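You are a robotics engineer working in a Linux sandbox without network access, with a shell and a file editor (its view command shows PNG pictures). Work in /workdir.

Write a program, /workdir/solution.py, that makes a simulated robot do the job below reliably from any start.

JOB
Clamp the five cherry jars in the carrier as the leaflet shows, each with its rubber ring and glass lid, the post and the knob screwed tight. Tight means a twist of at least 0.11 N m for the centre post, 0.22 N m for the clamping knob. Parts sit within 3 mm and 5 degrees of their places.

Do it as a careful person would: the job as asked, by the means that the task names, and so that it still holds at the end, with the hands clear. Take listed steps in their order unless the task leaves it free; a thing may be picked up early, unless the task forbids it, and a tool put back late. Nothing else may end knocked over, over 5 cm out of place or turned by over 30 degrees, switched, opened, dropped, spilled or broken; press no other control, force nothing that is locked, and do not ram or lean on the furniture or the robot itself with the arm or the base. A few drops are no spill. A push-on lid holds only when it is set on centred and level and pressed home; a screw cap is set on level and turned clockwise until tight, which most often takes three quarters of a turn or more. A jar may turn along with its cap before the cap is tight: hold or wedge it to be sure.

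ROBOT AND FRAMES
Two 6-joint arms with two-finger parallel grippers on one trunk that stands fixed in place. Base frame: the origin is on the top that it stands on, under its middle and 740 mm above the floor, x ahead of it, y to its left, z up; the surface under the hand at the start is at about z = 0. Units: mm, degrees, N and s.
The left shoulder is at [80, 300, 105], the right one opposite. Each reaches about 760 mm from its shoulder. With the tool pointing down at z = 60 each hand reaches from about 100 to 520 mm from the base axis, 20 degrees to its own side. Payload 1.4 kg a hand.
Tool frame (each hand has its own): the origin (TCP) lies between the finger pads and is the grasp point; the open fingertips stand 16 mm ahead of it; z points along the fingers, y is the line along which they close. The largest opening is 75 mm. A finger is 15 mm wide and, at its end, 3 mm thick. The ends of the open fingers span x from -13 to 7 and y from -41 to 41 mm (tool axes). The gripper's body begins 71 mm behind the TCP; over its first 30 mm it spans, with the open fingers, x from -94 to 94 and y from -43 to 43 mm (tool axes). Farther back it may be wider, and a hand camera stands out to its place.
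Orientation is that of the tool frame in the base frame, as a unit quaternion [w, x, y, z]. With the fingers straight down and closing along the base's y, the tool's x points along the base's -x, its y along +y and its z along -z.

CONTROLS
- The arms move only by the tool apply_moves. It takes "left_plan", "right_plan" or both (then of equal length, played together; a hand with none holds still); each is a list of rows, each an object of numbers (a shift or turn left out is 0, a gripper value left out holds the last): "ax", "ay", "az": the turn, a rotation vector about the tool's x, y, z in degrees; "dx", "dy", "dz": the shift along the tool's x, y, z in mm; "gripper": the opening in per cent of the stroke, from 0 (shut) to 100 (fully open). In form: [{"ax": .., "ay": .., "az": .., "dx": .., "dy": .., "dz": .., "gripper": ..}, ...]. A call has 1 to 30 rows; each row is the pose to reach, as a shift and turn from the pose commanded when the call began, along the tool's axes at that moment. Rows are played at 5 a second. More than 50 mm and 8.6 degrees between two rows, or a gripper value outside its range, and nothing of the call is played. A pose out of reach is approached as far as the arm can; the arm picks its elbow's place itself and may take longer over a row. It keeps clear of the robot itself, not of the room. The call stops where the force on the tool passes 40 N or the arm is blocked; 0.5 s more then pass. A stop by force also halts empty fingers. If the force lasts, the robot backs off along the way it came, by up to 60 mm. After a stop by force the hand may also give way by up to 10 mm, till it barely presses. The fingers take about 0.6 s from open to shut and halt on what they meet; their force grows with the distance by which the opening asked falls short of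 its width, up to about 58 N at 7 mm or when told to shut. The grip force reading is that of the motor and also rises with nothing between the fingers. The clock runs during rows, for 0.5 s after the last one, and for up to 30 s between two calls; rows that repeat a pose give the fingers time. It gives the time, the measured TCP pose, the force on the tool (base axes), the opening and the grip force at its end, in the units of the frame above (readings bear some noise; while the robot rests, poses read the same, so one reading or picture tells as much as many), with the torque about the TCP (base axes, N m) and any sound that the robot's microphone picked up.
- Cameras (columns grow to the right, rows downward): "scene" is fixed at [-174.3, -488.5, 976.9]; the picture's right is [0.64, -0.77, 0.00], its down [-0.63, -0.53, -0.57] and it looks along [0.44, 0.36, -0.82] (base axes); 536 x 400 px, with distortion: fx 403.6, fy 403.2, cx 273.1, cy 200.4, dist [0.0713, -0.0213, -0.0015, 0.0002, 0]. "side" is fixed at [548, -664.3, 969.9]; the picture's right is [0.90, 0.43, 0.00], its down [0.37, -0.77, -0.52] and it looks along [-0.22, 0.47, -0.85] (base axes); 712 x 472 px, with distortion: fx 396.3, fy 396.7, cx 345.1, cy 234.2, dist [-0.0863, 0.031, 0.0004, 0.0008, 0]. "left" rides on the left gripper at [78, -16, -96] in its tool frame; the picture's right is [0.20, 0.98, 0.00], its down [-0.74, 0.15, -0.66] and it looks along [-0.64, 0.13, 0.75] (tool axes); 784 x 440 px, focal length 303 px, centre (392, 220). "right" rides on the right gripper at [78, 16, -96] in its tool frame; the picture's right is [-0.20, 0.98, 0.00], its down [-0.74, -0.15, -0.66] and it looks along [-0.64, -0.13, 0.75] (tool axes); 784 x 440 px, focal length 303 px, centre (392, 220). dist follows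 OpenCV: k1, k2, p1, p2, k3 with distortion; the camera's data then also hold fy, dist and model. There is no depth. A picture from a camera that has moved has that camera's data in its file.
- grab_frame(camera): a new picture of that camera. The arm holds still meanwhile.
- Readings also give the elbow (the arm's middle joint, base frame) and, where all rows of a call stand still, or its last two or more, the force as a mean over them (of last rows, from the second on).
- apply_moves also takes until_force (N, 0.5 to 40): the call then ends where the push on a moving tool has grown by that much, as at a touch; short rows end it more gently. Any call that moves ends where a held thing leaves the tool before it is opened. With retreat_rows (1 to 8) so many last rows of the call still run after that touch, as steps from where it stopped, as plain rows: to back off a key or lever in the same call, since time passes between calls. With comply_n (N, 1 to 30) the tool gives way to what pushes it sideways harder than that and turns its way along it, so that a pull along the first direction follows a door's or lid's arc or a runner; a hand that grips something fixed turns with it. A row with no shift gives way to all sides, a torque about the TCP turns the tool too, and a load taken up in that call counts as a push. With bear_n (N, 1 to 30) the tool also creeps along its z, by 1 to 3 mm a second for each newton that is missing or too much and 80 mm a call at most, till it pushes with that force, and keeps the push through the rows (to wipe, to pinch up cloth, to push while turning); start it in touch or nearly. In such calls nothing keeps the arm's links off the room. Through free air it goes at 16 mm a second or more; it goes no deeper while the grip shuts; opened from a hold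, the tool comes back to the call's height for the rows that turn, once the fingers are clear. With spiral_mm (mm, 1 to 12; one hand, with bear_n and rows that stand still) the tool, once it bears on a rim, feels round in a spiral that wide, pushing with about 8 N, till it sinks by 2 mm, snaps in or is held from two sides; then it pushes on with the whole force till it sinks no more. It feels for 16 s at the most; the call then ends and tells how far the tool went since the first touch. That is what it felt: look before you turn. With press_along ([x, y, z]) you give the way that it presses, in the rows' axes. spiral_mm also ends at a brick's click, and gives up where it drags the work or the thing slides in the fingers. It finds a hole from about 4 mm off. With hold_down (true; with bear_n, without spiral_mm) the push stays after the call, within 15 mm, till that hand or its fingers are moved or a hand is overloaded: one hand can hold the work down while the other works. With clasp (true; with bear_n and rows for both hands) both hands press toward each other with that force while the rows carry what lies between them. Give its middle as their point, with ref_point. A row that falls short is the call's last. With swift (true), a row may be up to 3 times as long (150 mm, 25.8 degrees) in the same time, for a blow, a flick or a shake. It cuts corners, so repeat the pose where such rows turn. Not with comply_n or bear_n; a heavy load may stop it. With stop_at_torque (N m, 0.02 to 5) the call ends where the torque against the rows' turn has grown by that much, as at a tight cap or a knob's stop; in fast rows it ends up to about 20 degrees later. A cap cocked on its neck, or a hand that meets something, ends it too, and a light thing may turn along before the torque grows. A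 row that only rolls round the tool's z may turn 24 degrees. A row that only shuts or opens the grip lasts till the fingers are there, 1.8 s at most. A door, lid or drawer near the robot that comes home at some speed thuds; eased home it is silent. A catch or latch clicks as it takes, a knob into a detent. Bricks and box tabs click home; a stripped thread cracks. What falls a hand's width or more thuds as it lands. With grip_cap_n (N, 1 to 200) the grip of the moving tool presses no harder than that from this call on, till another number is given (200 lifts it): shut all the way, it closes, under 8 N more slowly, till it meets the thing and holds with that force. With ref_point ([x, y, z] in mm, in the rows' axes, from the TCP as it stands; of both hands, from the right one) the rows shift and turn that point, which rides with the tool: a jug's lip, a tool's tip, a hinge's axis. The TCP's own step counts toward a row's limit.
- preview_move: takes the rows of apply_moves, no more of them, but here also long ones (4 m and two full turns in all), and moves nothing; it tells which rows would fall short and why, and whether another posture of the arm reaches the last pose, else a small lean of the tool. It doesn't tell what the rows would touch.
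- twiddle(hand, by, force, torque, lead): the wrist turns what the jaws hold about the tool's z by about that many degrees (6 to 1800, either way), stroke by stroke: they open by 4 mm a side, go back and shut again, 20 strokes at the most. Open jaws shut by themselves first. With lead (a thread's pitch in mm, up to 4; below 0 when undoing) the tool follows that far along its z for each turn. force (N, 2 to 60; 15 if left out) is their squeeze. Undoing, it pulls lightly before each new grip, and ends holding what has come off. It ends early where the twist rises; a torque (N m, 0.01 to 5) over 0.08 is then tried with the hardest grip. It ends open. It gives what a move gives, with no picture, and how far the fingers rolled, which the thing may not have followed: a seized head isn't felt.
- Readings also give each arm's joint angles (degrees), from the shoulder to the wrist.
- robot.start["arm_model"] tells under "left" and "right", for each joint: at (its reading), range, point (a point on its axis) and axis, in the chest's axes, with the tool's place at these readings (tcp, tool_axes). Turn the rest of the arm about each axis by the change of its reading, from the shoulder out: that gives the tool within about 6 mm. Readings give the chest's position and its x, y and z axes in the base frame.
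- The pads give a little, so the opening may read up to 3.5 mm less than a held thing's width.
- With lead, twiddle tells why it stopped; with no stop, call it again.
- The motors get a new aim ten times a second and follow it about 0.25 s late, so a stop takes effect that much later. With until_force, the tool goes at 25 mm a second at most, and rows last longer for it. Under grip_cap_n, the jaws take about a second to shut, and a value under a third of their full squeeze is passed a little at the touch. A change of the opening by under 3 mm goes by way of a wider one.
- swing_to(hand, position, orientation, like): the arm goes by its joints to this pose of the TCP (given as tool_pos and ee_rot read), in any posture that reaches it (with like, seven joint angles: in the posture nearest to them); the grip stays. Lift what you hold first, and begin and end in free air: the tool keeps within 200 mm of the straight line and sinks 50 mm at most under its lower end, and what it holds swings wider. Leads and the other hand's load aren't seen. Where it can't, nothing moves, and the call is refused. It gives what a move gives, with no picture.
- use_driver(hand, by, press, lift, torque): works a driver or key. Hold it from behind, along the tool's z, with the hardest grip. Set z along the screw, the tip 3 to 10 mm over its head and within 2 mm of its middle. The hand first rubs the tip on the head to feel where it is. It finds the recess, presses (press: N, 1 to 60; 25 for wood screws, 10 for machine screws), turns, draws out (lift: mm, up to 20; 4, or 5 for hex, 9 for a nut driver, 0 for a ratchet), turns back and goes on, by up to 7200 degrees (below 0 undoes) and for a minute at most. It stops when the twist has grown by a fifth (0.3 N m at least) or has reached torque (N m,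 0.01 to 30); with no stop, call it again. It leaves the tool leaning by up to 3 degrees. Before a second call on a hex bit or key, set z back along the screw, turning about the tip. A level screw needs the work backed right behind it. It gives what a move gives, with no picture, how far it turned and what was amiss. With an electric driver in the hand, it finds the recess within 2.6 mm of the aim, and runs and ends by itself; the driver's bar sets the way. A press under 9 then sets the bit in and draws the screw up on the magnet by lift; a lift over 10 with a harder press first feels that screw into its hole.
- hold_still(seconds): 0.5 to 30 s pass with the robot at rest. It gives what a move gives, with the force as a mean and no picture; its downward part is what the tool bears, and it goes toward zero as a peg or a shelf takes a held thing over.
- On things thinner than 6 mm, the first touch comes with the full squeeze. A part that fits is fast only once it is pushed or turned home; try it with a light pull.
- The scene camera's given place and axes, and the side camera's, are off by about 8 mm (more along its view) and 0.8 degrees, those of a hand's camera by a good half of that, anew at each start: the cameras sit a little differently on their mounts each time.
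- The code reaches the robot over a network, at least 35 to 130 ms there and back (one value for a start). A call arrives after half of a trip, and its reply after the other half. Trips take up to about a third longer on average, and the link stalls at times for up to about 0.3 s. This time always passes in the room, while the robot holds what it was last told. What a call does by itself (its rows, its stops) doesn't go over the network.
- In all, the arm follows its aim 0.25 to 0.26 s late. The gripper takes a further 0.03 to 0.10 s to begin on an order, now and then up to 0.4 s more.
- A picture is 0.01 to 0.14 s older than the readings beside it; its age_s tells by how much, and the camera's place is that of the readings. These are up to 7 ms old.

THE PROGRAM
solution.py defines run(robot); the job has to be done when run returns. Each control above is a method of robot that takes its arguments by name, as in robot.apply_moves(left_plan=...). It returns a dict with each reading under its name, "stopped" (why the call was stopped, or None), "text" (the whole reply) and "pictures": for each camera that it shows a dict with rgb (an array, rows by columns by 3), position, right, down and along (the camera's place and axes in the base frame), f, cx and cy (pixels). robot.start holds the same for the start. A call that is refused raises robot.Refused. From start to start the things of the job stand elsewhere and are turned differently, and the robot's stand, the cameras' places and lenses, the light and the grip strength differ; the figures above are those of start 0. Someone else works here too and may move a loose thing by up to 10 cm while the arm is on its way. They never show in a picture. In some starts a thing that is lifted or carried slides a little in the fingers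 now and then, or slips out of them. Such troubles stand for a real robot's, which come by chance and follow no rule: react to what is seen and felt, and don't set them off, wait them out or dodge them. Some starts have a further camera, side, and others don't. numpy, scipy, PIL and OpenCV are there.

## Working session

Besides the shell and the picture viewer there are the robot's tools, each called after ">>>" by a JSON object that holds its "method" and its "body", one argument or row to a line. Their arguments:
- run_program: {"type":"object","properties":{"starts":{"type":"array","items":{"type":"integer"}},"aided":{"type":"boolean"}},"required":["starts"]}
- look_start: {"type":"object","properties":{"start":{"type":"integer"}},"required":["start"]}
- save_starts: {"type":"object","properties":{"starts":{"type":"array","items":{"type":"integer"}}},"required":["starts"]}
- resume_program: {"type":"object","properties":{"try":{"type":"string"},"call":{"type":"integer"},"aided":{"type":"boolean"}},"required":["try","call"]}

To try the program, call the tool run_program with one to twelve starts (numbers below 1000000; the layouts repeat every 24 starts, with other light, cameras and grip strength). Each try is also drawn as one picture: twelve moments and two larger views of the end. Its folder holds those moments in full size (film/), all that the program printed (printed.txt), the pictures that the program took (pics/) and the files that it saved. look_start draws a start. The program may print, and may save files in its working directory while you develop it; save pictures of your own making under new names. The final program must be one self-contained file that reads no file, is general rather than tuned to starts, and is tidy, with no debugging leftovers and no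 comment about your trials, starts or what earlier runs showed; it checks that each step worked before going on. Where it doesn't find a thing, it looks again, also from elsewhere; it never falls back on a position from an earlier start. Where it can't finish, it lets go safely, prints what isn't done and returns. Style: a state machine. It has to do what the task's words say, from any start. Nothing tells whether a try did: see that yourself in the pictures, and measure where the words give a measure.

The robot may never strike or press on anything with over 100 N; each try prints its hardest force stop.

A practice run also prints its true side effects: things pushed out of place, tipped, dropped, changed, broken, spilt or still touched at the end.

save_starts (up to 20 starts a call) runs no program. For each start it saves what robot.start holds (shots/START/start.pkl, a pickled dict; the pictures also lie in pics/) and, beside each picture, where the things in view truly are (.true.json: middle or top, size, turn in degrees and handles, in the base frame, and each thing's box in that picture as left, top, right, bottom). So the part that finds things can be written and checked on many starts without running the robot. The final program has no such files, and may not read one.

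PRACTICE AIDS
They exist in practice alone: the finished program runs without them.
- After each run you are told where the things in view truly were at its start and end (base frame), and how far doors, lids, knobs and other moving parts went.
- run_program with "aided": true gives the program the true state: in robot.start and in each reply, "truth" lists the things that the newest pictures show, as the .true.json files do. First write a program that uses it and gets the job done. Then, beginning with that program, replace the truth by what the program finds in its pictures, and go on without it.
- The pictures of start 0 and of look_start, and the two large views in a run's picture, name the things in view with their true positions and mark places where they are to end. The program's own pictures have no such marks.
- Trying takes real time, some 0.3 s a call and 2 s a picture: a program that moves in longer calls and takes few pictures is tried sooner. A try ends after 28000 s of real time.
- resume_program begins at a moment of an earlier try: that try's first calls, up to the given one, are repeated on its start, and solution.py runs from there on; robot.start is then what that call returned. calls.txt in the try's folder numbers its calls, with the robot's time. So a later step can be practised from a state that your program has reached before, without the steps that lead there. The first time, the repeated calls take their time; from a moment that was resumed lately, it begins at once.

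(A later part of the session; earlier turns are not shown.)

>>> {"method": "run_program", "body": {
  "starts": [210,211,212,213,214,215,216,217,218,219,220,223],
  "aided": true
}}

```text
start 210: the program ran to its end; ended at 1470 s after 779 calls; force stops 0; side effects: none; picture: runs/032_start210/film.png
truly, at the start (base frame, mm): jar carrier middle [174.0, -127.0, 11.0], turned -95.0 degrees; cherry jar middle [157.0, 113.0, 38.0], turned -136.0 degrees; rubber ring middle [470.0, 281.0, 18.0], turned 178.0 degrees; glass lid middle [450.0, -192.0, 7.0], turned 37.0 degrees; cherry jar middle [184.0, 240.0, 38.0], turned 122.0 degrees; rubber ring middle [468.0, 201.0, 18.0], turned 178.0 degrees; glass lid middle [215.0, -336.0, 7.0], turned -81.0 degrees; cherry jar middle [289.0, 191.0, 38.0], turned 64.0 degrees; rubber ring middle [466.0, 121.0, 18.0], turned 178.0 degrees; glass lid middle [244.0, -669.0, 7.0], turned 67.0 degrees; cherry jar middle [358.0, 32.0, 38.0], turned -161.0 degrees; rubber ring middle [464.0, 41.0, 18.0], turned 178.0 degrees; glass lid middle [305.0, -467.0, 7.0], turned 87.0 degrees; cherry jar middle [621.0, 189.0, 38.0], turned 123.0 degrees; rubber ring middle [462.0, -39.0, 18.0], turned 178.0 degrees; glass lid middle [326.0, -298.0, 7.0], turned -75.0 degrees
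truly, at the end (base frame, mm): jar carrier middle [174.0, -127.0, 11.0], turned -95.0 degrees; cherry jar middle [118.0, -161.0, 45.0], turned -42.0 degrees; rubber ring middle [120.0, -82.0, 75.0], turned 140.0 degrees; glass lid middle [238.0, -135.0, 83.0], turned -83.0 degrees; cherry jar middle [199.0, -67.0, 46.0], turned 145.0 degrees; rubber ring middle [244.0, -135.0, 75.0], turned -5.0 degrees; glass lid middle [198.0, -67.0, 83.0], turned -57.0 degrees; cherry jar middle [124.0, -85.0, 46.0], turned -137.0 degrees; rubber ring middle [201.0, -62.0, 75.0], turned 67.0 degrees; glass lid middle [124.0, -84.0, 83.0], turned 4.0 degrees; cherry jar middle [188.0, -191.0, 45.0], turned -122.0 degrees; rubber ring middle [189.0, -196.0, 75.0], turned -75.0 degrees; glass lid middle [188.0, -191.0, 83.0], turned 175.0 degrees; cherry jar middle [239.0, -134.0, 46.0], turned 45.0 degrees; rubber ring middle [114.0, -164.0, 75.0], turned -146.0 degrees; glass lid middle [118.0, -160.0, 83.0], turned -59.0 degrees
Trouble in the step 'carry': stopped in row 10 (right hand): the held thing left the tool; the commanded pose is now the measured one
Trouble in the step 'grasp': the fingers missed the ring

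start 211: the program ran to its end; ended at 1434 s after 786 calls; force stops 0; side effects: none; picture: runs/032_start211/film.png
truly, at the start (base frame, mm): jar carrier middle [325.0, 150.0, 11.0], turned -90.0 degrees; cherry jar middle [352.0, 547.0, 38.0], turned 151.0 degrees; rubber ring middle [479.0, 545.0, 18.0], turned 180.0 degrees; glass lid middle [147.0, 157.0, 7.0], turned 99.0 degrees; cherry jar middle [266.0, 353.0, 38.0], turned 89.0 degrees; rubber ring middle [479.0, 465.0, 18.0], turned 180.0 degrees; glass lid middle [242.0, -182.0, 7.0], turned -50.0 degrees; cherry jar middle [80.0, 468.0, 38.0], turned -61.0 degrees; rubber ring middle [478.0, 385.0, 18.0], turned 180.0 degrees; glass lid middle [603.0, -231.0, 7.0], turned 176.0 degrees; cherry jar middle [574.0, 432.0, 38.0], turned -33.0 degrees; rubber ring middle [477.0, 305.0, 18.0], turned 180.0 degrees; glass lid middle [261.0, -308.0, 7.0], turned -104.0 degrees; cherry jar middle [373.0, 365.0, 38.0], turned -67.0 degrees; rubber ring middle [477.0, 225.0, 18.0], turned 180.0 degrees; glass lid middle [307.0, -43.0, 7.0], turned 150.0 degrees
truly, at the end (base frame, mm): jar carrier middle [325.0, 149.0, 11.0], turned -90.0 degrees; cherry jar middle [346.0, 87.0, 45.0], turned -123.0 degrees; rubber ring middle [395.0, 149.0, 75.0], turned 0.0 degrees; glass lid middle [391.0, 150.0, 83.0], turned -160.0 degrees; cherry jar middle [272.0, 188.0, 46.0], turned 169.0 degrees; rubber ring middle [348.0, 82.0, 75.0], turned -74.0 degrees; glass lid middle [347.0, 212.0, 83.0], turned -21.0 degrees; cherry jar middle [346.0, 211.0, 46.0], turned -105.0 degrees; rubber ring middle [349.0, 215.0, 75.0], turned 72.0 degrees; glass lid middle [272.0, 109.0, 83.0],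 turned -69.0 degrees; cherry jar middle [271.0, 110.0, 45.0], turned 40.0 degrees; rubber ring middle [268.0, 107.0, 75.0], turned -142.0 degrees; glass lid middle [346.0, 87.0, 83.0], turned 55.0 degrees; cherry jar middle [390.0, 149.0, 46.0], turned -59.0 degrees; rubber ring middle [269.0, 190.0, 75.0], turned 144.0 degrees; glass lid middle [272.0, 187.0, 83.0], turned -96.0 degrees
Trouble in the step 'seat': the post does not go on
Trouble in the step 'carry': there is no clear way
Trouble in the step 'carry': there is no clear way

start 212: the program ran to its end; ended at 1384 s after 741 calls; force stops 0; side effects: none; picture: runs/032_start212/film.png
truly, at the start (base frame, mm): jar carrier middle [258.0, 135.0, 11.0], turned -171.0 degrees; cherry jar middle [238.0, 379.0, 38.0], turned -82.0 degrees; rubber ring middle [464.0, 564.0, 18.0], turned 177.0 degrees; glass lid middle [203.0, -53.0, 7.0], turned -50.0 degrees; cherry jar middle [645.0, 486.0, 38.0], turned 88.0 degrees; rubber ring middle [460.0, 484.0, 18.0], turned 177.0 degrees; glass lid middle [631.0, -178.0, 7.0], turned -42.0 degrees; cherry jar middle [345.0, 326.0, 38.0], turned 31.0 degrees; rubber ring middle [456.0, 404.0, 18.0], turned 177.0 degrees; glass lid middle [278.0, -169.0, 7.0], turned -143.0 degrees; cherry jar middle [373.0, 620.0, 38.0], turned 77.0 degrees; rubber ring middle [453.0, 324.0, 18.0], turned 177.0 degrees; glass lid middle [285.0, -284.0, 7.0], turned 143.0 degrees; cherry jar middle [361.0, 419.0, 38.0], turned 82.0 degrees; rubber ring middle [449.0, 244.0, 18.0], turned 177.0 degrees; glass lid middle [38.0, -118.0, 7.0], turned -59.0 degrees
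truly, at the end (base frame, mm): jar carrier middle [258.0, 135.0, 11.0], turned -171.0 degrees; cherry jar middle [211.0, 182.0, 46.0], turned -99.0 degrees; rubber ring middle [269.0, 64.0, 75.0], turned -81.0 degrees; glass lid middle [210.0, 182.0, 83.0], turned -31.0 degrees; cherry jar middle [199.0, 106.0, 45.0], turned 95.0 degrees; rubber ring middle [328.0, 122.0, 75.0], turned -10.0 degrees; glass lid middle [288.0, 194.0, 83.0], turned 21.0 degrees; cherry jar middle [323.0, 124.0, 46.0], turned 137.0 degrees; rubber ring middle [290.0, 198.0, 75.0], turned 63.0 degrees; glass lid middle [199.0, 106.0, 83.0], turned -110.0 degrees; cherry jar middle [267.0, 69.0, 45.0], turned 140.0 degrees; rubber ring middle [196.0, 104.0, 75.0], turned -153.0 degrees; glass lid middle [267.0, 69.0, 83.0], turned 98.0 degrees; cherry jar middle [288.0, 194.0, 46.0], turned 16.0 degrees; rubber ring middle [207.0, 186.0, 75.0], turned 134.0 degrees; glass lid middle [323.0, 123.0, 83.0], turned -47.0 degrees

start 213: the program ran to its end; ended at 1460 s after 794 calls; force stops 0; side effects: none; picture: runs/032_start213/film.png
truly, at the start (base frame, mm): jar carrier middle [297.0, 53.0, 11.0], turned -90.0 degrees; cherry jar middle [275.0, 275.0, 38.0], turned 98.0 degrees; rubber ring middle [448.0, 457.0, 18.0], turned -175.0 degrees; glass lid middle [349.0, -310.0, 7.0], turned 151.0 degrees; cherry jar middle [362.0, 259.0, 38.0], turned -10.0 degrees; rubber ring middle [456.0, 377.0, 18.0], turned -175.0 degrees; glass lid middle [173.0, -387.0, 7.0], turned -74.0 degrees; cherry jar middle [174.0, 304.0, 38.0], turned -169.0 degrees; rubber ring middle [463.0, 297.0, 18.0], turned -175.0 degrees; glass lid middle [237.0, -490.0, 7.0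], turned 62.0 degrees; cherry jar middle [580.0, 434.0, 38.0], turned 173.0 degrees; rubber ring middle [471.0, 218.0, 18.0], turned -175.0 degrees; glass lid middle [271.0, -176.0, 7.0], turned 58.0 degrees; cherry jar middle [244.0, 446.0, 38.0], turned -81.0 degrees; rubber ring middle [478.0, 138.0, 18.0], turned -175.0 degrees; glass lid middle [152.0, -174.0, 7.0], turned -64.0 degrees
truly, at the end (base frame, mm): jar carrier middle [297.0, 53.0, 11.0], turned -91.0 degrees; cherry jar middle [318.0, 115.0, 46.0], turned 162.0 degrees; rubber ring middle [241.0, 11.0, 75.0], turned -145.0 degrees; glass lid middle [245.0, 91.0, 83.0], turned 71.0 degrees; cherry jar middle [364.0, 52.0, 46.0], turned 40.0 degrees; rubber ring middle [242.0, 94.0, 75.0], turned 143.0 degrees; glass lid middle [319.0, 116.0, 83.0], turned 47.0 degrees; cherry jar middle [317.0, -9.0, 45.0], turned 31.0 degrees; rubber ring middle [321.0, 119.0, 75.0], turned 71.0 degrees; glass lid middle [243.0, 14.0, 83.0], turned 140.0 degrees; cherry jar middle [244.0, 14.0, 45.0], turned 173.0 degrees; rubber ring middle [319.0, -14.0, 75.0], turned -72.0 degrees; glass lid middle [317.0, -9.0, 83.0], turned 50.0 degrees; cherry jar middle [245.0, 92.0, 46.0], turned 32.0 degrees; rubber ring middle [369.0, 52.0, 75.0], turned -2.0 degrees; glass lid middle [362.0, 52.0, 83.0], turned -35.0 degrees

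start 214: the program ran to its end; ended at 1369 s after 721 calls; force stops 0; side effects: none; picture: runs/032_start214/film.png
truly, at the start (base frame, mm): jar carrier middle [233.0, 29.0, 11.0], turned 80.0 degrees; cherry jar middle [340.0, 519.0, 38.0], turned 74.0 degrees; rubber ring middle [434.0, 475.0, 18.0], turned -170.0 degrees; glass lid middle [308.0, -332.0, 7.0], turned 150.0 degrees; cherry jar middle [203.0, 378.0, 38.0], turned -47.0 degrees; rubber ring middle [448.0, 396.0, 18.0], turned -170.0 degrees; glass lid middle [428.0, 52.0, 7.0], turned 118.0 degrees; cherry jar middle [115.0, 420.0, 38.0], turned -17.0 degrees; rubber ring middle [463.0, 318.0, 18.0], turned -170.0 degrees; glass lid middle [611.0, -306.0, 7.0], turned 1.0 degrees; cherry jar middle [324.0, 229.0, 38.0], turned -2.0 degrees; rubber ring middle [477.0, 239.0, 18.0], turned -170.0 degrees; glass lid middle [179.0, -136.0, 7.0], turned 178.0 degrees; cherry jar middle [207.0, 203.0, 38.0], turned -148.0 degrees; rubber ring middle [491.0, 160.0, 18.0], turned -170.0 degrees; glass lid middle [261.0, -232.0, 7.0], turned 28.0 degrees
truly, at the end (base frame, mm): jar carrier middle [233.0, 29.0, 11.0], turned 80.0 degrees; cherry jar middle [204.0, -29.0, 45.0], turned 122.0 degrees; rubber ring middle [284.0, -22.0, 75.0], turned -45.0 degrees; glass lid middle [279.0, -19.0, 83.0], turned 61.0 degrees; cherry jar middle [292.0, 58.0, 46.0], turned 23.0 degrees; rubber ring middle [225.0, 99.0, 75.0], turned 98.0 degrees; glass lid middle [225.0, 95.0, 83.0], turned 9.0 degrees; cherry jar middle [225.0, 95.0, 46.0], turned 18.0 degrees; rubber ring middle [163.0, 41.0, 75.0], turned 169.0 degrees; glass lid middle [291.0, 58.0, 83.0], turned 28.0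 degrees; cherry jar middle [280.0, -19.0, 46.0], turned -50.0 degrees; rubber ring middle [297.0, 60.0, 75.0], turned 26.0 degrees; glass lid middle [204.0, -28.0, 83.0], turned 140.0 degrees; cherry jar middle [167.0, 40.0, 45.0], turned 116.0 degrees; rubber ring middle [202.0, -34.0, 75.0], turned -118.0 degrees; glass lid middle [168.0, 40.0, 83.0], turned -97.0 degrees

start 215: the program ran to its end; ended at 1564 s after 836 calls; force stops 0; side effects: none; picture: runs/032_start215/film.png
truly, at the start (base frame, mm): jar carrier middle [321.0, -42.0, 11.0], turned -89.0 degrees; cherry jar middle [145.0, -57.0, 38.0], turned 90.0 degrees; rubber ring middle [516.0, 355.0, 18.0], turned 178.0 degrees; glass lid middle [236.0, -217.0, 7.0], turned 146.0 degrees; cherry jar middle [285.0, 182.0, 38.0], turned -133.0 degrees; rubber ring middle [513.0, 275.0, 18.0], turned 178.0 degrees; glass lid middle [394.0, -592.0, 7.0], turned 59.0 degrees; cherry jar middle [186.0, 125.0, 38.0], turned 11.0 degrees; rubber ring middle [510.0, 195.0, 18.0], turned 178.0 degrees; glass lid middle [468.0, -496.0, 7.0], turned -80.0 degrees; cherry jar middle [655.0, 358.0, 38.0], turned 104.0 degrees; rubber ring middle [507.0, 115.0, 18.0], turned 178.0 degrees; glass lid middle [334.0, -251.0, 7.0], turned 102.0 degrees; cherry jar middle [235.0, 303.0, 38.0], turned 30.0 degrees; rubber ring middle [503.0, 35.0, 18.0], turned 178.0 degrees; glass lid middle [182.0, -466.0, 7.0], turned -57.0 degrees
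truly, at the end (base frame, mm): jar carrier middle [321.0, -42.0, 11.0], turned -89.0 degrees; cherry jar middle [269.0, -83.0, 45.0], turned -147.0 degrees; rubber ring middle [344.0, -108.0, 75.0], turned -71.0 degrees; glass lid middle [342.0, -104.0, 83.0], turned 118.0 degrees; cherry jar middle [341.0, 20.0, 46.0], turned -97.0 degrees; rubber ring middle [266.0, -86.0, 75.0], turned -143.0 degrees; glass lid middle [269.0, -83.0, 83.0], turned 154.0 degrees; cherry jar middle [269.0, -4.0, 46.0], turned -31.0 degrees; rubber ring middle [264.0, 0.0, 75.0], turned 144.0 degrees; glass lid middle [268.0, -4.0, 83.0], turned -159.0 degrees; cherry jar middle [342.0, -104.0, 45.0], turned -162.0 degrees; rubber ring middle [343.0, 24.0, 75.0], turned 72.0 degrees; glass lid middle [388.0, -43.0, 83.0], turned 102.0 degrees; cherry jar middle [388.0, -42.0, 46.0], turned -42.0 degrees; rubber ring middle [394.0, -41.0, 75.0], turned 0.0 degrees; glass lid middle [340.0, 20.0, 83.0], turned 102.0 degrees

start 216: the program ran to its end; ended at 1533 s after 802 calls; force stops 0; side effects: none; picture: runs/032_start216/film.png
truly, at the start (base frame, mm): jar carrier middle [302.0, -48.0, 11.0], turned -80.0 degrees; cherry jar middle [366.0, 282.0, 38.0], turned 0.0 degrees; rubber ring middle [513.0, 394.0, 18.0], turned 176.0 degrees; glass lid middle [184.0, -499.0, 7.0], turned 73.0 degrees; cherry jar middle [248.0, 194.0, 38.0], turned 130.0 degrees; rubber ring middle [507.0, 314.0, 18.0], turned 176.0 degrees; glass lid middle [162.0, -372.0, 7.0], turned -24.0 degrees; cherry jar middle [692.0, 243.0, 38.0], turned -174.0 degrees; rubber ring middle [501.0, 234.0, 18.0], turned 176.0 degrees; glass lid middle [648.0, -426.0, 7.0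], turned 36.0 degrees; cherry jar middle [180.0, 327.0, 38.0], turned -131.0 degrees; rubber ring middle [496.0, 154.0, 18.0], turned 176.0 degrees; glass lid middle [150.0, -226.0, 7.0], turned 71.0 degrees; cherry jar middle [196.0, 428.0, 38.0], turned 43.0 degrees; rubber ring middle [490.0, 75.0, 18.0], turned 176.0 degrees; glass lid middle [275.0, -353.0, 7.0], turned -73.0 degrees
truly, at the end (base frame, mm): jar carrier middle [302.0, -48.0, 11.0], turned -81.0 degrees; cherry jar middle [254.0, -95.0, 45.0], turned 90.0 degrees; rubber ring middle [240.0, -18.0, 75.0], turned 154.0 degrees; glass lid middle [254.0, -95.0, 83.0], turned 127.0 degrees; cherry jar middle [366.0, -39.0, 46.0], turned -156.0 degrees; rubber ring middle [251.0, -99.0, 75.0], turned -134.0 degrees; glass lid middle [365.0, -38.0, 83.0], turned -15.0 degrees; cherry jar middle [244.0, -20.0, 46.0], turned 146.0 degrees; rubber ring middle [335.0, -110.0, 75.0], turned -62.0 degrees; glass lid middle [332.0, -106.0, 83.0], turned 74.0 degrees; cherry jar middle [311.0, 16.0, 46.0], turned -137.0 degrees; rubber ring middle [312.0, 20.0, 75.0], turned 81.0 degrees; glass lid middle [244.0, -20.0, 83.0], turned -136.0 degrees; cherry jar middle [333.0, -106.0, 45.0], turned 17.0 degrees; rubber ring middle [371.0, -38.0, 75.0], turned 9.0 degrees; glass lid middle [311.0, 17.0, 83.0], turned -20.0 degrees
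Trouble in the step 'carry': there is no clear way
Trouble in the step 'carry': there is no clear way

start 217: the program ran to its end; ended at 1475 s after 802 calls; force stops 0; side effects: none; picture: runs/032_start217/film.png
truly, at the start (base frame, mm): jar carrier middle [242.0, 159.0, 11.0], turned -173.0 degrees; cherry jar middle [434.0, 137.0, 38.0], turned -24.0 degrees; rubber ring middle [441.0, 554.0, 18.0], turned -178.0 degrees; glass lid middle [185.0, -259.0, 7.0], turned -24.0 degrees; cherry jar middle [238.0, 385.0, 38.0], turned -111.0 degrees; rubber ring middle [443.0, 474.0, 18.0], turned -178.0 degrees; glass lid middle [292.0, -133.0, 7.0], turned -115.0 degrees; cherry jar middle [481.0, 652.0, 38.0], turned -170.0 degrees; rubber ring middle [446.0, 394.0, 18.0], turned -178.0 degrees; glass lid middle [294.0, -243.0, 7.0], turned 37.0 degrees; cherry jar middle [326.0, 568.0, 38.0], turned 26.0 degrees; rubber ring middle [448.0, 314.0, 18.0], turned -178.0 degrees; glass lid middle [293.0, -32.0, 7.0], turned -5.0 degrees; cherry jar middle [131.0, 442.0, 38.0], turned -169.0 degrees; rubber ring middle [450.0, 234.0, 18.0], turned -178.0 degrees; glass lid middle [194.0, -111.0, 7.0], turned 76.0 degrees
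truly, at the end (base frame, mm): jar carrier middle [242.0, 159.0, 11.0], turned -173.0 degrees; cherry jar middle [181.0, 131.0, 45.0], turned -86.0 degrees; rubber ring middle [312.0, 147.0, 75.0], turned -12.0 degrees; glass lid middle [252.0, 93.0, 83.0], turned -49.0 degrees; cherry jar middle [195.0, 207.0, 46.0], turned -14.0 degrees; rubber ring middle [277.0, 220.0, 75.0], turned 28.0 degrees; glass lid middle [307.0, 147.0, 83.0], turned -68.0 degrees; cherry jar middle [252.0, 93.0, 45.0], turned -109.0 degrees; rubber ring middle [253.0, 88.0, 75.0], turned -82.0 degrees; glass lid middle [180.0, 131.0, 83.0], turned 113.0 degrees; cherry jar middle [273.0, 217.0, 46.0], turned -8.0 degrees; rubber ring middle [178.0, 129.0, 75.0], turned -155.0 degrees; glass lid middle [273.0, 216.0, 83.0], turned 170.0 degrees; cherry jar middle [306.0, 148.0, 46.0], turned 124.0 degrees; rubber ring middle [193.0, 210.0, 75.0], turned 132.0 degrees; glass lid middle [196.0, 207.0, 83.0], turned -157.0 degrees

start 218: the program ran to its end; ended at 1422 s after 793 calls; force stops 0; side effects: none; picture: runs/032_start218/film.png
truly, at the start (base frame, mm): jar carrier middle [255.0, -142.0, 11.0], turned 4.0 degrees; cherry jar middle [241.0, 24.0, 38.0], turned 158.0 degrees; rubber ring middle [515.0, 271.0, 18.0], turned 178.0 degrees; glass lid middle [270.0, -543.0, 7.0], turned -158.0 degrees; cherry jar middle [126.0, 104.0, 38.0], turned -123.0 degrees; rubber ring middle [512.0, 191.0, 18.0], turned 178.0 degrees; glass lid middle [585.0, -582.0, 7.0], turned 32.0 degrees; cherry jar middle [218.0, 310.0, 38.0], turned 74.0 degrees; rubber ring middle [509.0, 112.0, 18.0], turned 178.0 degrees; glass lid middle [125.0, -463.0, 7.0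], turned -110.0 degrees; cherry jar middle [369.0, 30.0, 38.0], turned 166.0 degrees; rubber ring middle [506.0, 32.0, 18.0], turned 178.0 degrees; glass lid middle [428.0, -159.0, 7.0], turned 75.0 degrees; cherry jar middle [254.0, 167.0, 38.0], turned 67.0 degrees; rubber ring middle [503.0, -48.0, 18.0], turned 178.0 degrees; glass lid middle [262.0, -347.0, 7.0], turned 91.0 degrees
truly, at the end (base frame, mm): jar carrier middle [255.0, -142.0, 11.0], turned 4.0 degrees; cherry jar middle [315.0, -117.0, 46.0], turned 114.0 degrees; rubber ring middle [300.0, -195.0, 75.0], turned -52.0 degrees; glass lid middle [220.0, -197.0, 83.0], turned -57.0 degrees; cherry jar middle [220.0, -196.0, 45.0], turned -171.0 degrees; rubber ring middle [186.0, -124.0, 75.0], turned 165.0 degrees; glass lid middle [297.0, -191.0, 83.0], turned 111.0 degrees; cherry jar middle [192.0, -125.0, 45.0], turned -50.0 degrees; rubber ring middle [320.0, -116.0, 75.0], turned 22.0 degrees; glass lid middle [251.0, -78.0, 83.0], turned -9.0 degrees; cherry jar middle [297.0, -192.0, 46.0], turned 73.0 degrees; rubber ring middle [251.0, -72.0, 75.0], turned 93.0 degrees; glass lid middle [315.0, -117.0, 83.0], turned 147.0 degrees; cherry jar middle [251.0, -77.0, 46.0], turned 87.0 degrees; rubber ring middle [218.0, -200.0, 75.0], turned -122.0 degrees; glass lid middle [192.0, -126.0, 83.0], turned -89.0 degrees

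start 219: the program ran to its end; ended at 1557 s after 832 calls; force stops 0; side effects: none; picture: runs/032_start219/film.png
truly, at the start (base frame, mm): jar carrier middle [200.0, -98.0, 11.0], turned 96.0 degrees; cherry jar middle [182.0, 85.0, 38.0], turned 93.0 degrees; rubber ring middle [423.0, 326.0, 18.0], turned 176.0 degrees; glass lid middle [317.0, -538.0, 7.0], turned -46.0 degrees; cherry jar middle [284.0, 166.0, 38.0], turned 177.0 degrees; rubber ring middle [418.0, 246.0, 18.0], turned 176.0 degrees; glass lid middle [572.0, -601.0, 7.0], turned -96.0 degrees; cherry jar middle [283.0, 79.0, 38.0], turned -80.0 degrees; rubber ring middle [413.0, 166.0, 18.0], turned 176.0 degrees; glass lid middle [286.0, -433.0, 7.0], turned -105.0 degrees; cherry jar middle [83.0, 135.0, 38.0], turned 37.0 degrees; rubber ring middle [407.0, 86.0, 18.0], turned 176.0 degrees; glass lid middle [329.0, -295.0, 7.0], turned -54.0 degrees; cherry jar middle [282.0, 353.0, 38.0], turned -113.0 degrees; rubber ring middle [402.0, 6.0, 18.0], turned 176.0 degrees; glass lid middle [371.0, -163.0, 7.0], turned -109.0 degrees
truly, at the end (base frame, mm): jar carrier middle [200.0, -98.0, 11.0], turned 96.0 degrees; cherry jar middle [186.0, -162.0, 45.0], turned -130.0 degrees; rubber ring middle [171.0, -33.0, 75.0], turned 114.0 degrees; glass lid middle [249.0, -57.0, 83.0], turned 80.0 degrees; cherry jar middle [136.0, -106.0, 45.0], turned -70.0 degrees; rubber ring middle [132.0, -107.0, 75.0], turned -174.0 degrees; glass lid middle [173.0, -38.0, 83.0], turned 47.0 degrees; cherry jar middle [256.0, -133.0, 46.0], turned -56.0 degrees; rubber ring middle [253.0, -53.0, 75.0], turned 41.0 degrees; glass lid middle [136.0, -107.0, 83.0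], turned -21.0 degrees; cherry jar middle [174.0, -37.0, 46.0], turned -166.0 degrees; rubber ring middle [260.0, -136.0, 75.0], turned -31.0 degrees; glass lid middle [185.0, -163.0, 83.0], turned 27.0 degrees; cherry jar middle [250.0, -55.0, 46.0], turned -122.0 degrees; rubber ring middle [184.0, -167.0, 75.0], turned -103.0 degrees; glass lid middle [256.0, -133.0, 83.0], turned -51.0 degrees
Trouble in the step 'grasp': the hand does not get to the ring
Trouble in the step 'grasp': the hand does not get to the ring
Trouble in the step 'carry': stopped in row 11 (right hand): the held thing left the tool; the commanded pose is now the measured one
Trouble in the step 'grasp': stopped in row 5 (right hand): the held thing left the tool; the commanded pose is now the measured one

start 220: the program ran to its end; ended at 1421 s after 777 calls; force stops 0; side effects: none; picture: runs/032_start220/film.png
truly, at the start (base frame, mm): jar carrier middle [325.0, 0.0, 11.0], turned -90.0 degrees; cherry jar middle [263.0, 218.0, 38.0], turned -119.0 degrees; rubber ring middle [475.0, 405.0, 18.0], turned -180.0 degrees; glass lid middle [117.0, 29.0, 7.0], turned 58.0 degrees; cherry jar middle [185.0, 449.0, 38.0], turned -11.0 degrees; rubber ring middle [475.0, 325.0, 18.0], turned -180.0 degrees; glass lid middle [219.0, -182.0, 7.0], turned -136.0 degrees; cherry jar middle [302.0, 527.0, 38.0], turned -165.0 degrees; rubber ring middle [475.0, 245.0, 18.0], turned -180.0 degrees; glass lid middle [323.0, -362.0, 7.0], turned 61.0 degrees; cherry jar middle [154.0, -62.0, 38.0], turned 79.0 degrees; rubber ring middle [475.0, 165.0, 18.0], turned -180.0 degrees; glass lid middle [216.0, -471.0, 7.0], turned 70.0 degrees; cherry jar middle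 [365.0, 231.0, 38.0], turned 7.0 degrees; rubber ring middle [475.0, 85.0, 18.0], turned -180.0 degrees; glass lid middle [367.0, -243.0, 7.0], turned -35.0 degrees
truly, at the end (base frame, mm): jar carrier middle [325.0, 0.0, 11.0], turned -90.0 degrees; cherry jar middle [272.0, -38.0, 45.0], turned 97.0 degrees; rubber ring middle [345.0, 66.0, 75.0], turned 72.0 degrees; glass lid middle [345.0, 62.0, 83.0], turned 173.0 degrees; cherry jar middle [344.0, 62.0, 46.0], turned -12.0 degrees; rubber ring middle [396.0, -1.0, 75.0], turned 0.0 degrees; glass lid middle [345.0, -63.0, 83.0], turned 173.0 degrees; cherry jar middle [390.0, -1.0, 46.0], turned 86.0 degrees; rubber ring middle [348.0, -69.0, 75.0], turned -72.0 degrees; glass lid middle [390.0, 0.0, 83.0], turned 104.0 degrees; cherry jar middle [346.0, -63.0, 46.0], turned 42.0 degrees; rubber ring middle [268.0, 43.0, 75.0], turned 144.0 degrees; glass lid middle [272.0, -37.0, 83.0], turned -175.0 degrees; cherry jar middle [273.0, 39.0, 45.0], turned 172.0 degrees; rubber ring middle [268.0, -42.0, 75.0], turned -145.0 degrees; glass lid middle [273.0, 38.0, 83.0], turned -136.0 degrees

start 223: the program ran to its end; ended at 1602 s after 854 calls; force stops 0; side effects: none; picture: runs/032_start223/film.png
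truly, at the start (base frame, mm): jar carrier middle [306.0, 21.0, 11.0], turned -85.0 degrees; cherry jar middle [169.0, 213.0, 38.0], turned 100.0 degrees; rubber ring middle [475.0, 405.0, 18.0], turned -180.0 degrees; glass lid middle [125.0, -37.0, 7.0], turned -52.0 degrees; cherry jar middle [676.0, 318.0, 38.0], turned -21.0 degrees; rubber ring middle [475.0, 325.0, 18.0], turned -180.0 degrees; glass lid middle [319.0, -443.0, 7.0], turned 160.0 degrees; cherry jar middle [277.0, 510.0, 38.0], turned -162.0 degrees; rubber ring middle [475.0, 245.0, 18.0], turned -180.0 degrees; glass lid middle [247.0, -277.0, 7.0], turned 15.0 degrees; cherry jar middle [587.0, 359.0, 38.0], turned 179.0 degrees; rubber ring middle [475.0, 165.0, 18.0], turned -180.0 degrees; glass lid middle [474.0, -131.0, 7.0], turned 108.0 degrees; cherry jar middle [288.0, 327.0, 38.0], turned -34.0 degrees; rubber ring middle [475.0, 85.0, 18.0], turned -180.0 degrees; glass lid middle [394.0, -334.0, 7.0], turned -83.0 degrees
truly, at the end (base frame, mm): jar carrier middle [306.0, 21.0, 11.0], turned -85.0 degrees; cherry jar middle [332.0, -40.0, 46.0], turned 9.0 degrees; rubber ring middle [335.0, -44.0, 75.0], turned -66.0 degrees; glass lid middle [373.0, 25.0, 83.0], turned 26.0 degrees; cherry jar middle [258.0, -22.0, 46.0], turned 32.0 degrees; rubber ring middle [322.0, 90.0, 75.0], turned 78.0 degrees; glass lid middle [258.0, -22.0, 83.0], turned 78.0 degrees; cherry jar middle [372.0, 25.0, 46.0], turned 101.0 degrees; rubber ring middle [245.0, 58.0, 75.0], turned 148.0 degrees; glass lid middle [331.0, -41.0, 83.0], turned -110.0 degrees; cherry jar middle [250.0, 55.0, 45.0], turned 170.0 degrees; rubber ring middle [377.0, 25.0, 75.0], turned 5.0 degrees; glass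 lid middle [320.0, 85.0, 83.0], turned 157.0 degrees; cherry jar middle [320.0, 84.0, 45.0], turned 103.0 degrees; rubber ring middle [255.0, -26.0, 75.0], turned -139.0 degrees; glass lid middle [250.0, 55.0, 83.0], turned 19.0 degrees
Trouble in the step 'carry': stopped in row 13 (left hand): the held thing left the tool; the commanded pose is now the measured one
Trouble in the step 'grasp': the jar is not where it was
Trouble in the step 'grasp': the jar is not where it was
Trouble in the step 'grasp': the jar is not where it was
Trouble in the step 'carry': stopped in row 8 (right hand): the held thing left the tool; the commanded pose is now the measured one
```

```bash
cd /workdir; for r in runs/032_*; do echo "== $r $(grep -c TROUBLE $r/trace.txt) $(grep 'TIGHTEN knob' -A400 $r/trace.txt | grep -o ' z [0-9.]*' | tail -1) $(grep -c 'Not done' $r/printed.txt)"; done; grep -E "OFFSET|TWIST|TROUBLE" runs/032_start217/trace.txt | cut -c1-160; grep -n "ring" runs/032_start217/trace.txt | grep APPROACH
```

```text
== runs/032_start210 2  z 123.1 0
== runs/032_start211 3  z 123.2 0
== runs/032_start212 0  z 123.1 0
== runs/032_start213 0  z 123.5 0
== runs/032_start214 0  z 122.8 0
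== runs/032_start215 0  z 123.5 0
== runs/032_start216 2  z 123.2 0
== runs/032_start217 0  z 123.4 0
== runs/032_start218 0  z 123.0 0
== runs/032_start219 4  z 123.8 0
== runs/032_start220 0  z 123.6 0
== runs/032_start223 5  z 123.4 0
OFFSET True [0.0 7.7 0.1 0.0] 
OFFSET True [1.0 0.4 0.1 0.0] [197 206 46]y-14t0
OFFSET True [0.7 0.4 0.1 0.0] [306 147 46]y123t0
OFFSET True [0.6 0.5 0.1 0.0] [274 216 46]y-64t0
OFFSET True [0.4 0.5 0.0 0.0] [183 131 46]y-85t0
OFFSET True [0.7 0.6 0.1 0.0] [251 93 46]y-109t0
OFFSET True [0.5 -0.3 0.1 1.0] [193 210 76]y133t0
OFFSET True [0.3 -0.1 0.1 0.6] [178 129 76]y-155t0
OFFSET True [0.8 0.2 0.1 1.0] [277 213 76]y-29t0
OFFSET True [0.6 -0.1 0.1 0.5] [253 88 76]y-82t0
OFFSET True [0.3 -0.5 0.1 1.4] [312 147 76]y-12t0
447 TWIST jar left pitch 31 331..281 t=827 cpu=166
OFFSET twist -63 -2 [278 215 76]y-3t0
459 TWIST jar left pitch 0 43..14 t=849 cpu=169
OFFSET twist -50 11 [278 219 76]y10t0
469 TWIST jar left pitch 0 50..14 t=865 cpu=171
OFFSET twist -34 27 [277 220 76]y28t0
OFFSET True [0.7 0.1 0.1 0.0] [196 207 84]y-157t0
OFFSET True [0.7 -0.3 0.0 0.0] [273 216 84]y170t0
OFFSET True [0.5 -0.2 0.1 0.0] [307 147 84]y-68t0
OFFSET True [1.4 -0.2 0.1 0.0] [180 131 84]y113t0
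OFFSET True [0.4 -0.2 0.1 0.0] [252 93 84]y-49t0
OFFSET True [1.6 1.0 0.1 0.0] 
OFFSET True [0.5 0.2 0.0 0.0] 
OFFSET True [0.0 8.4 0.1 0.0] 
333:314 APPROACH ring left at [456 235 16] pitch 0 -> [198 206 74] t=598 cpu=113
365:338 APPROACH ring left at [453 315 16] pitch 0 -> [184 131 74] t=640 cpu=124
399:364 APPROACH ring left at [448 475 16] pitch 0 -> [274 216 74] t=685 cpu=136
433:390 APPROACH ring left at [451 395 16] pitch 8 -> [307 148 75] t=734 cpu=145
437:392 APPROACH ring left at [456 391 16] pitch 0 -> [252 93 75] t=739 cpu=147
469:416 APPROACH ring left at [446 554 16] pitch 8 -> [307 148 74] t=774 cpu=156
```

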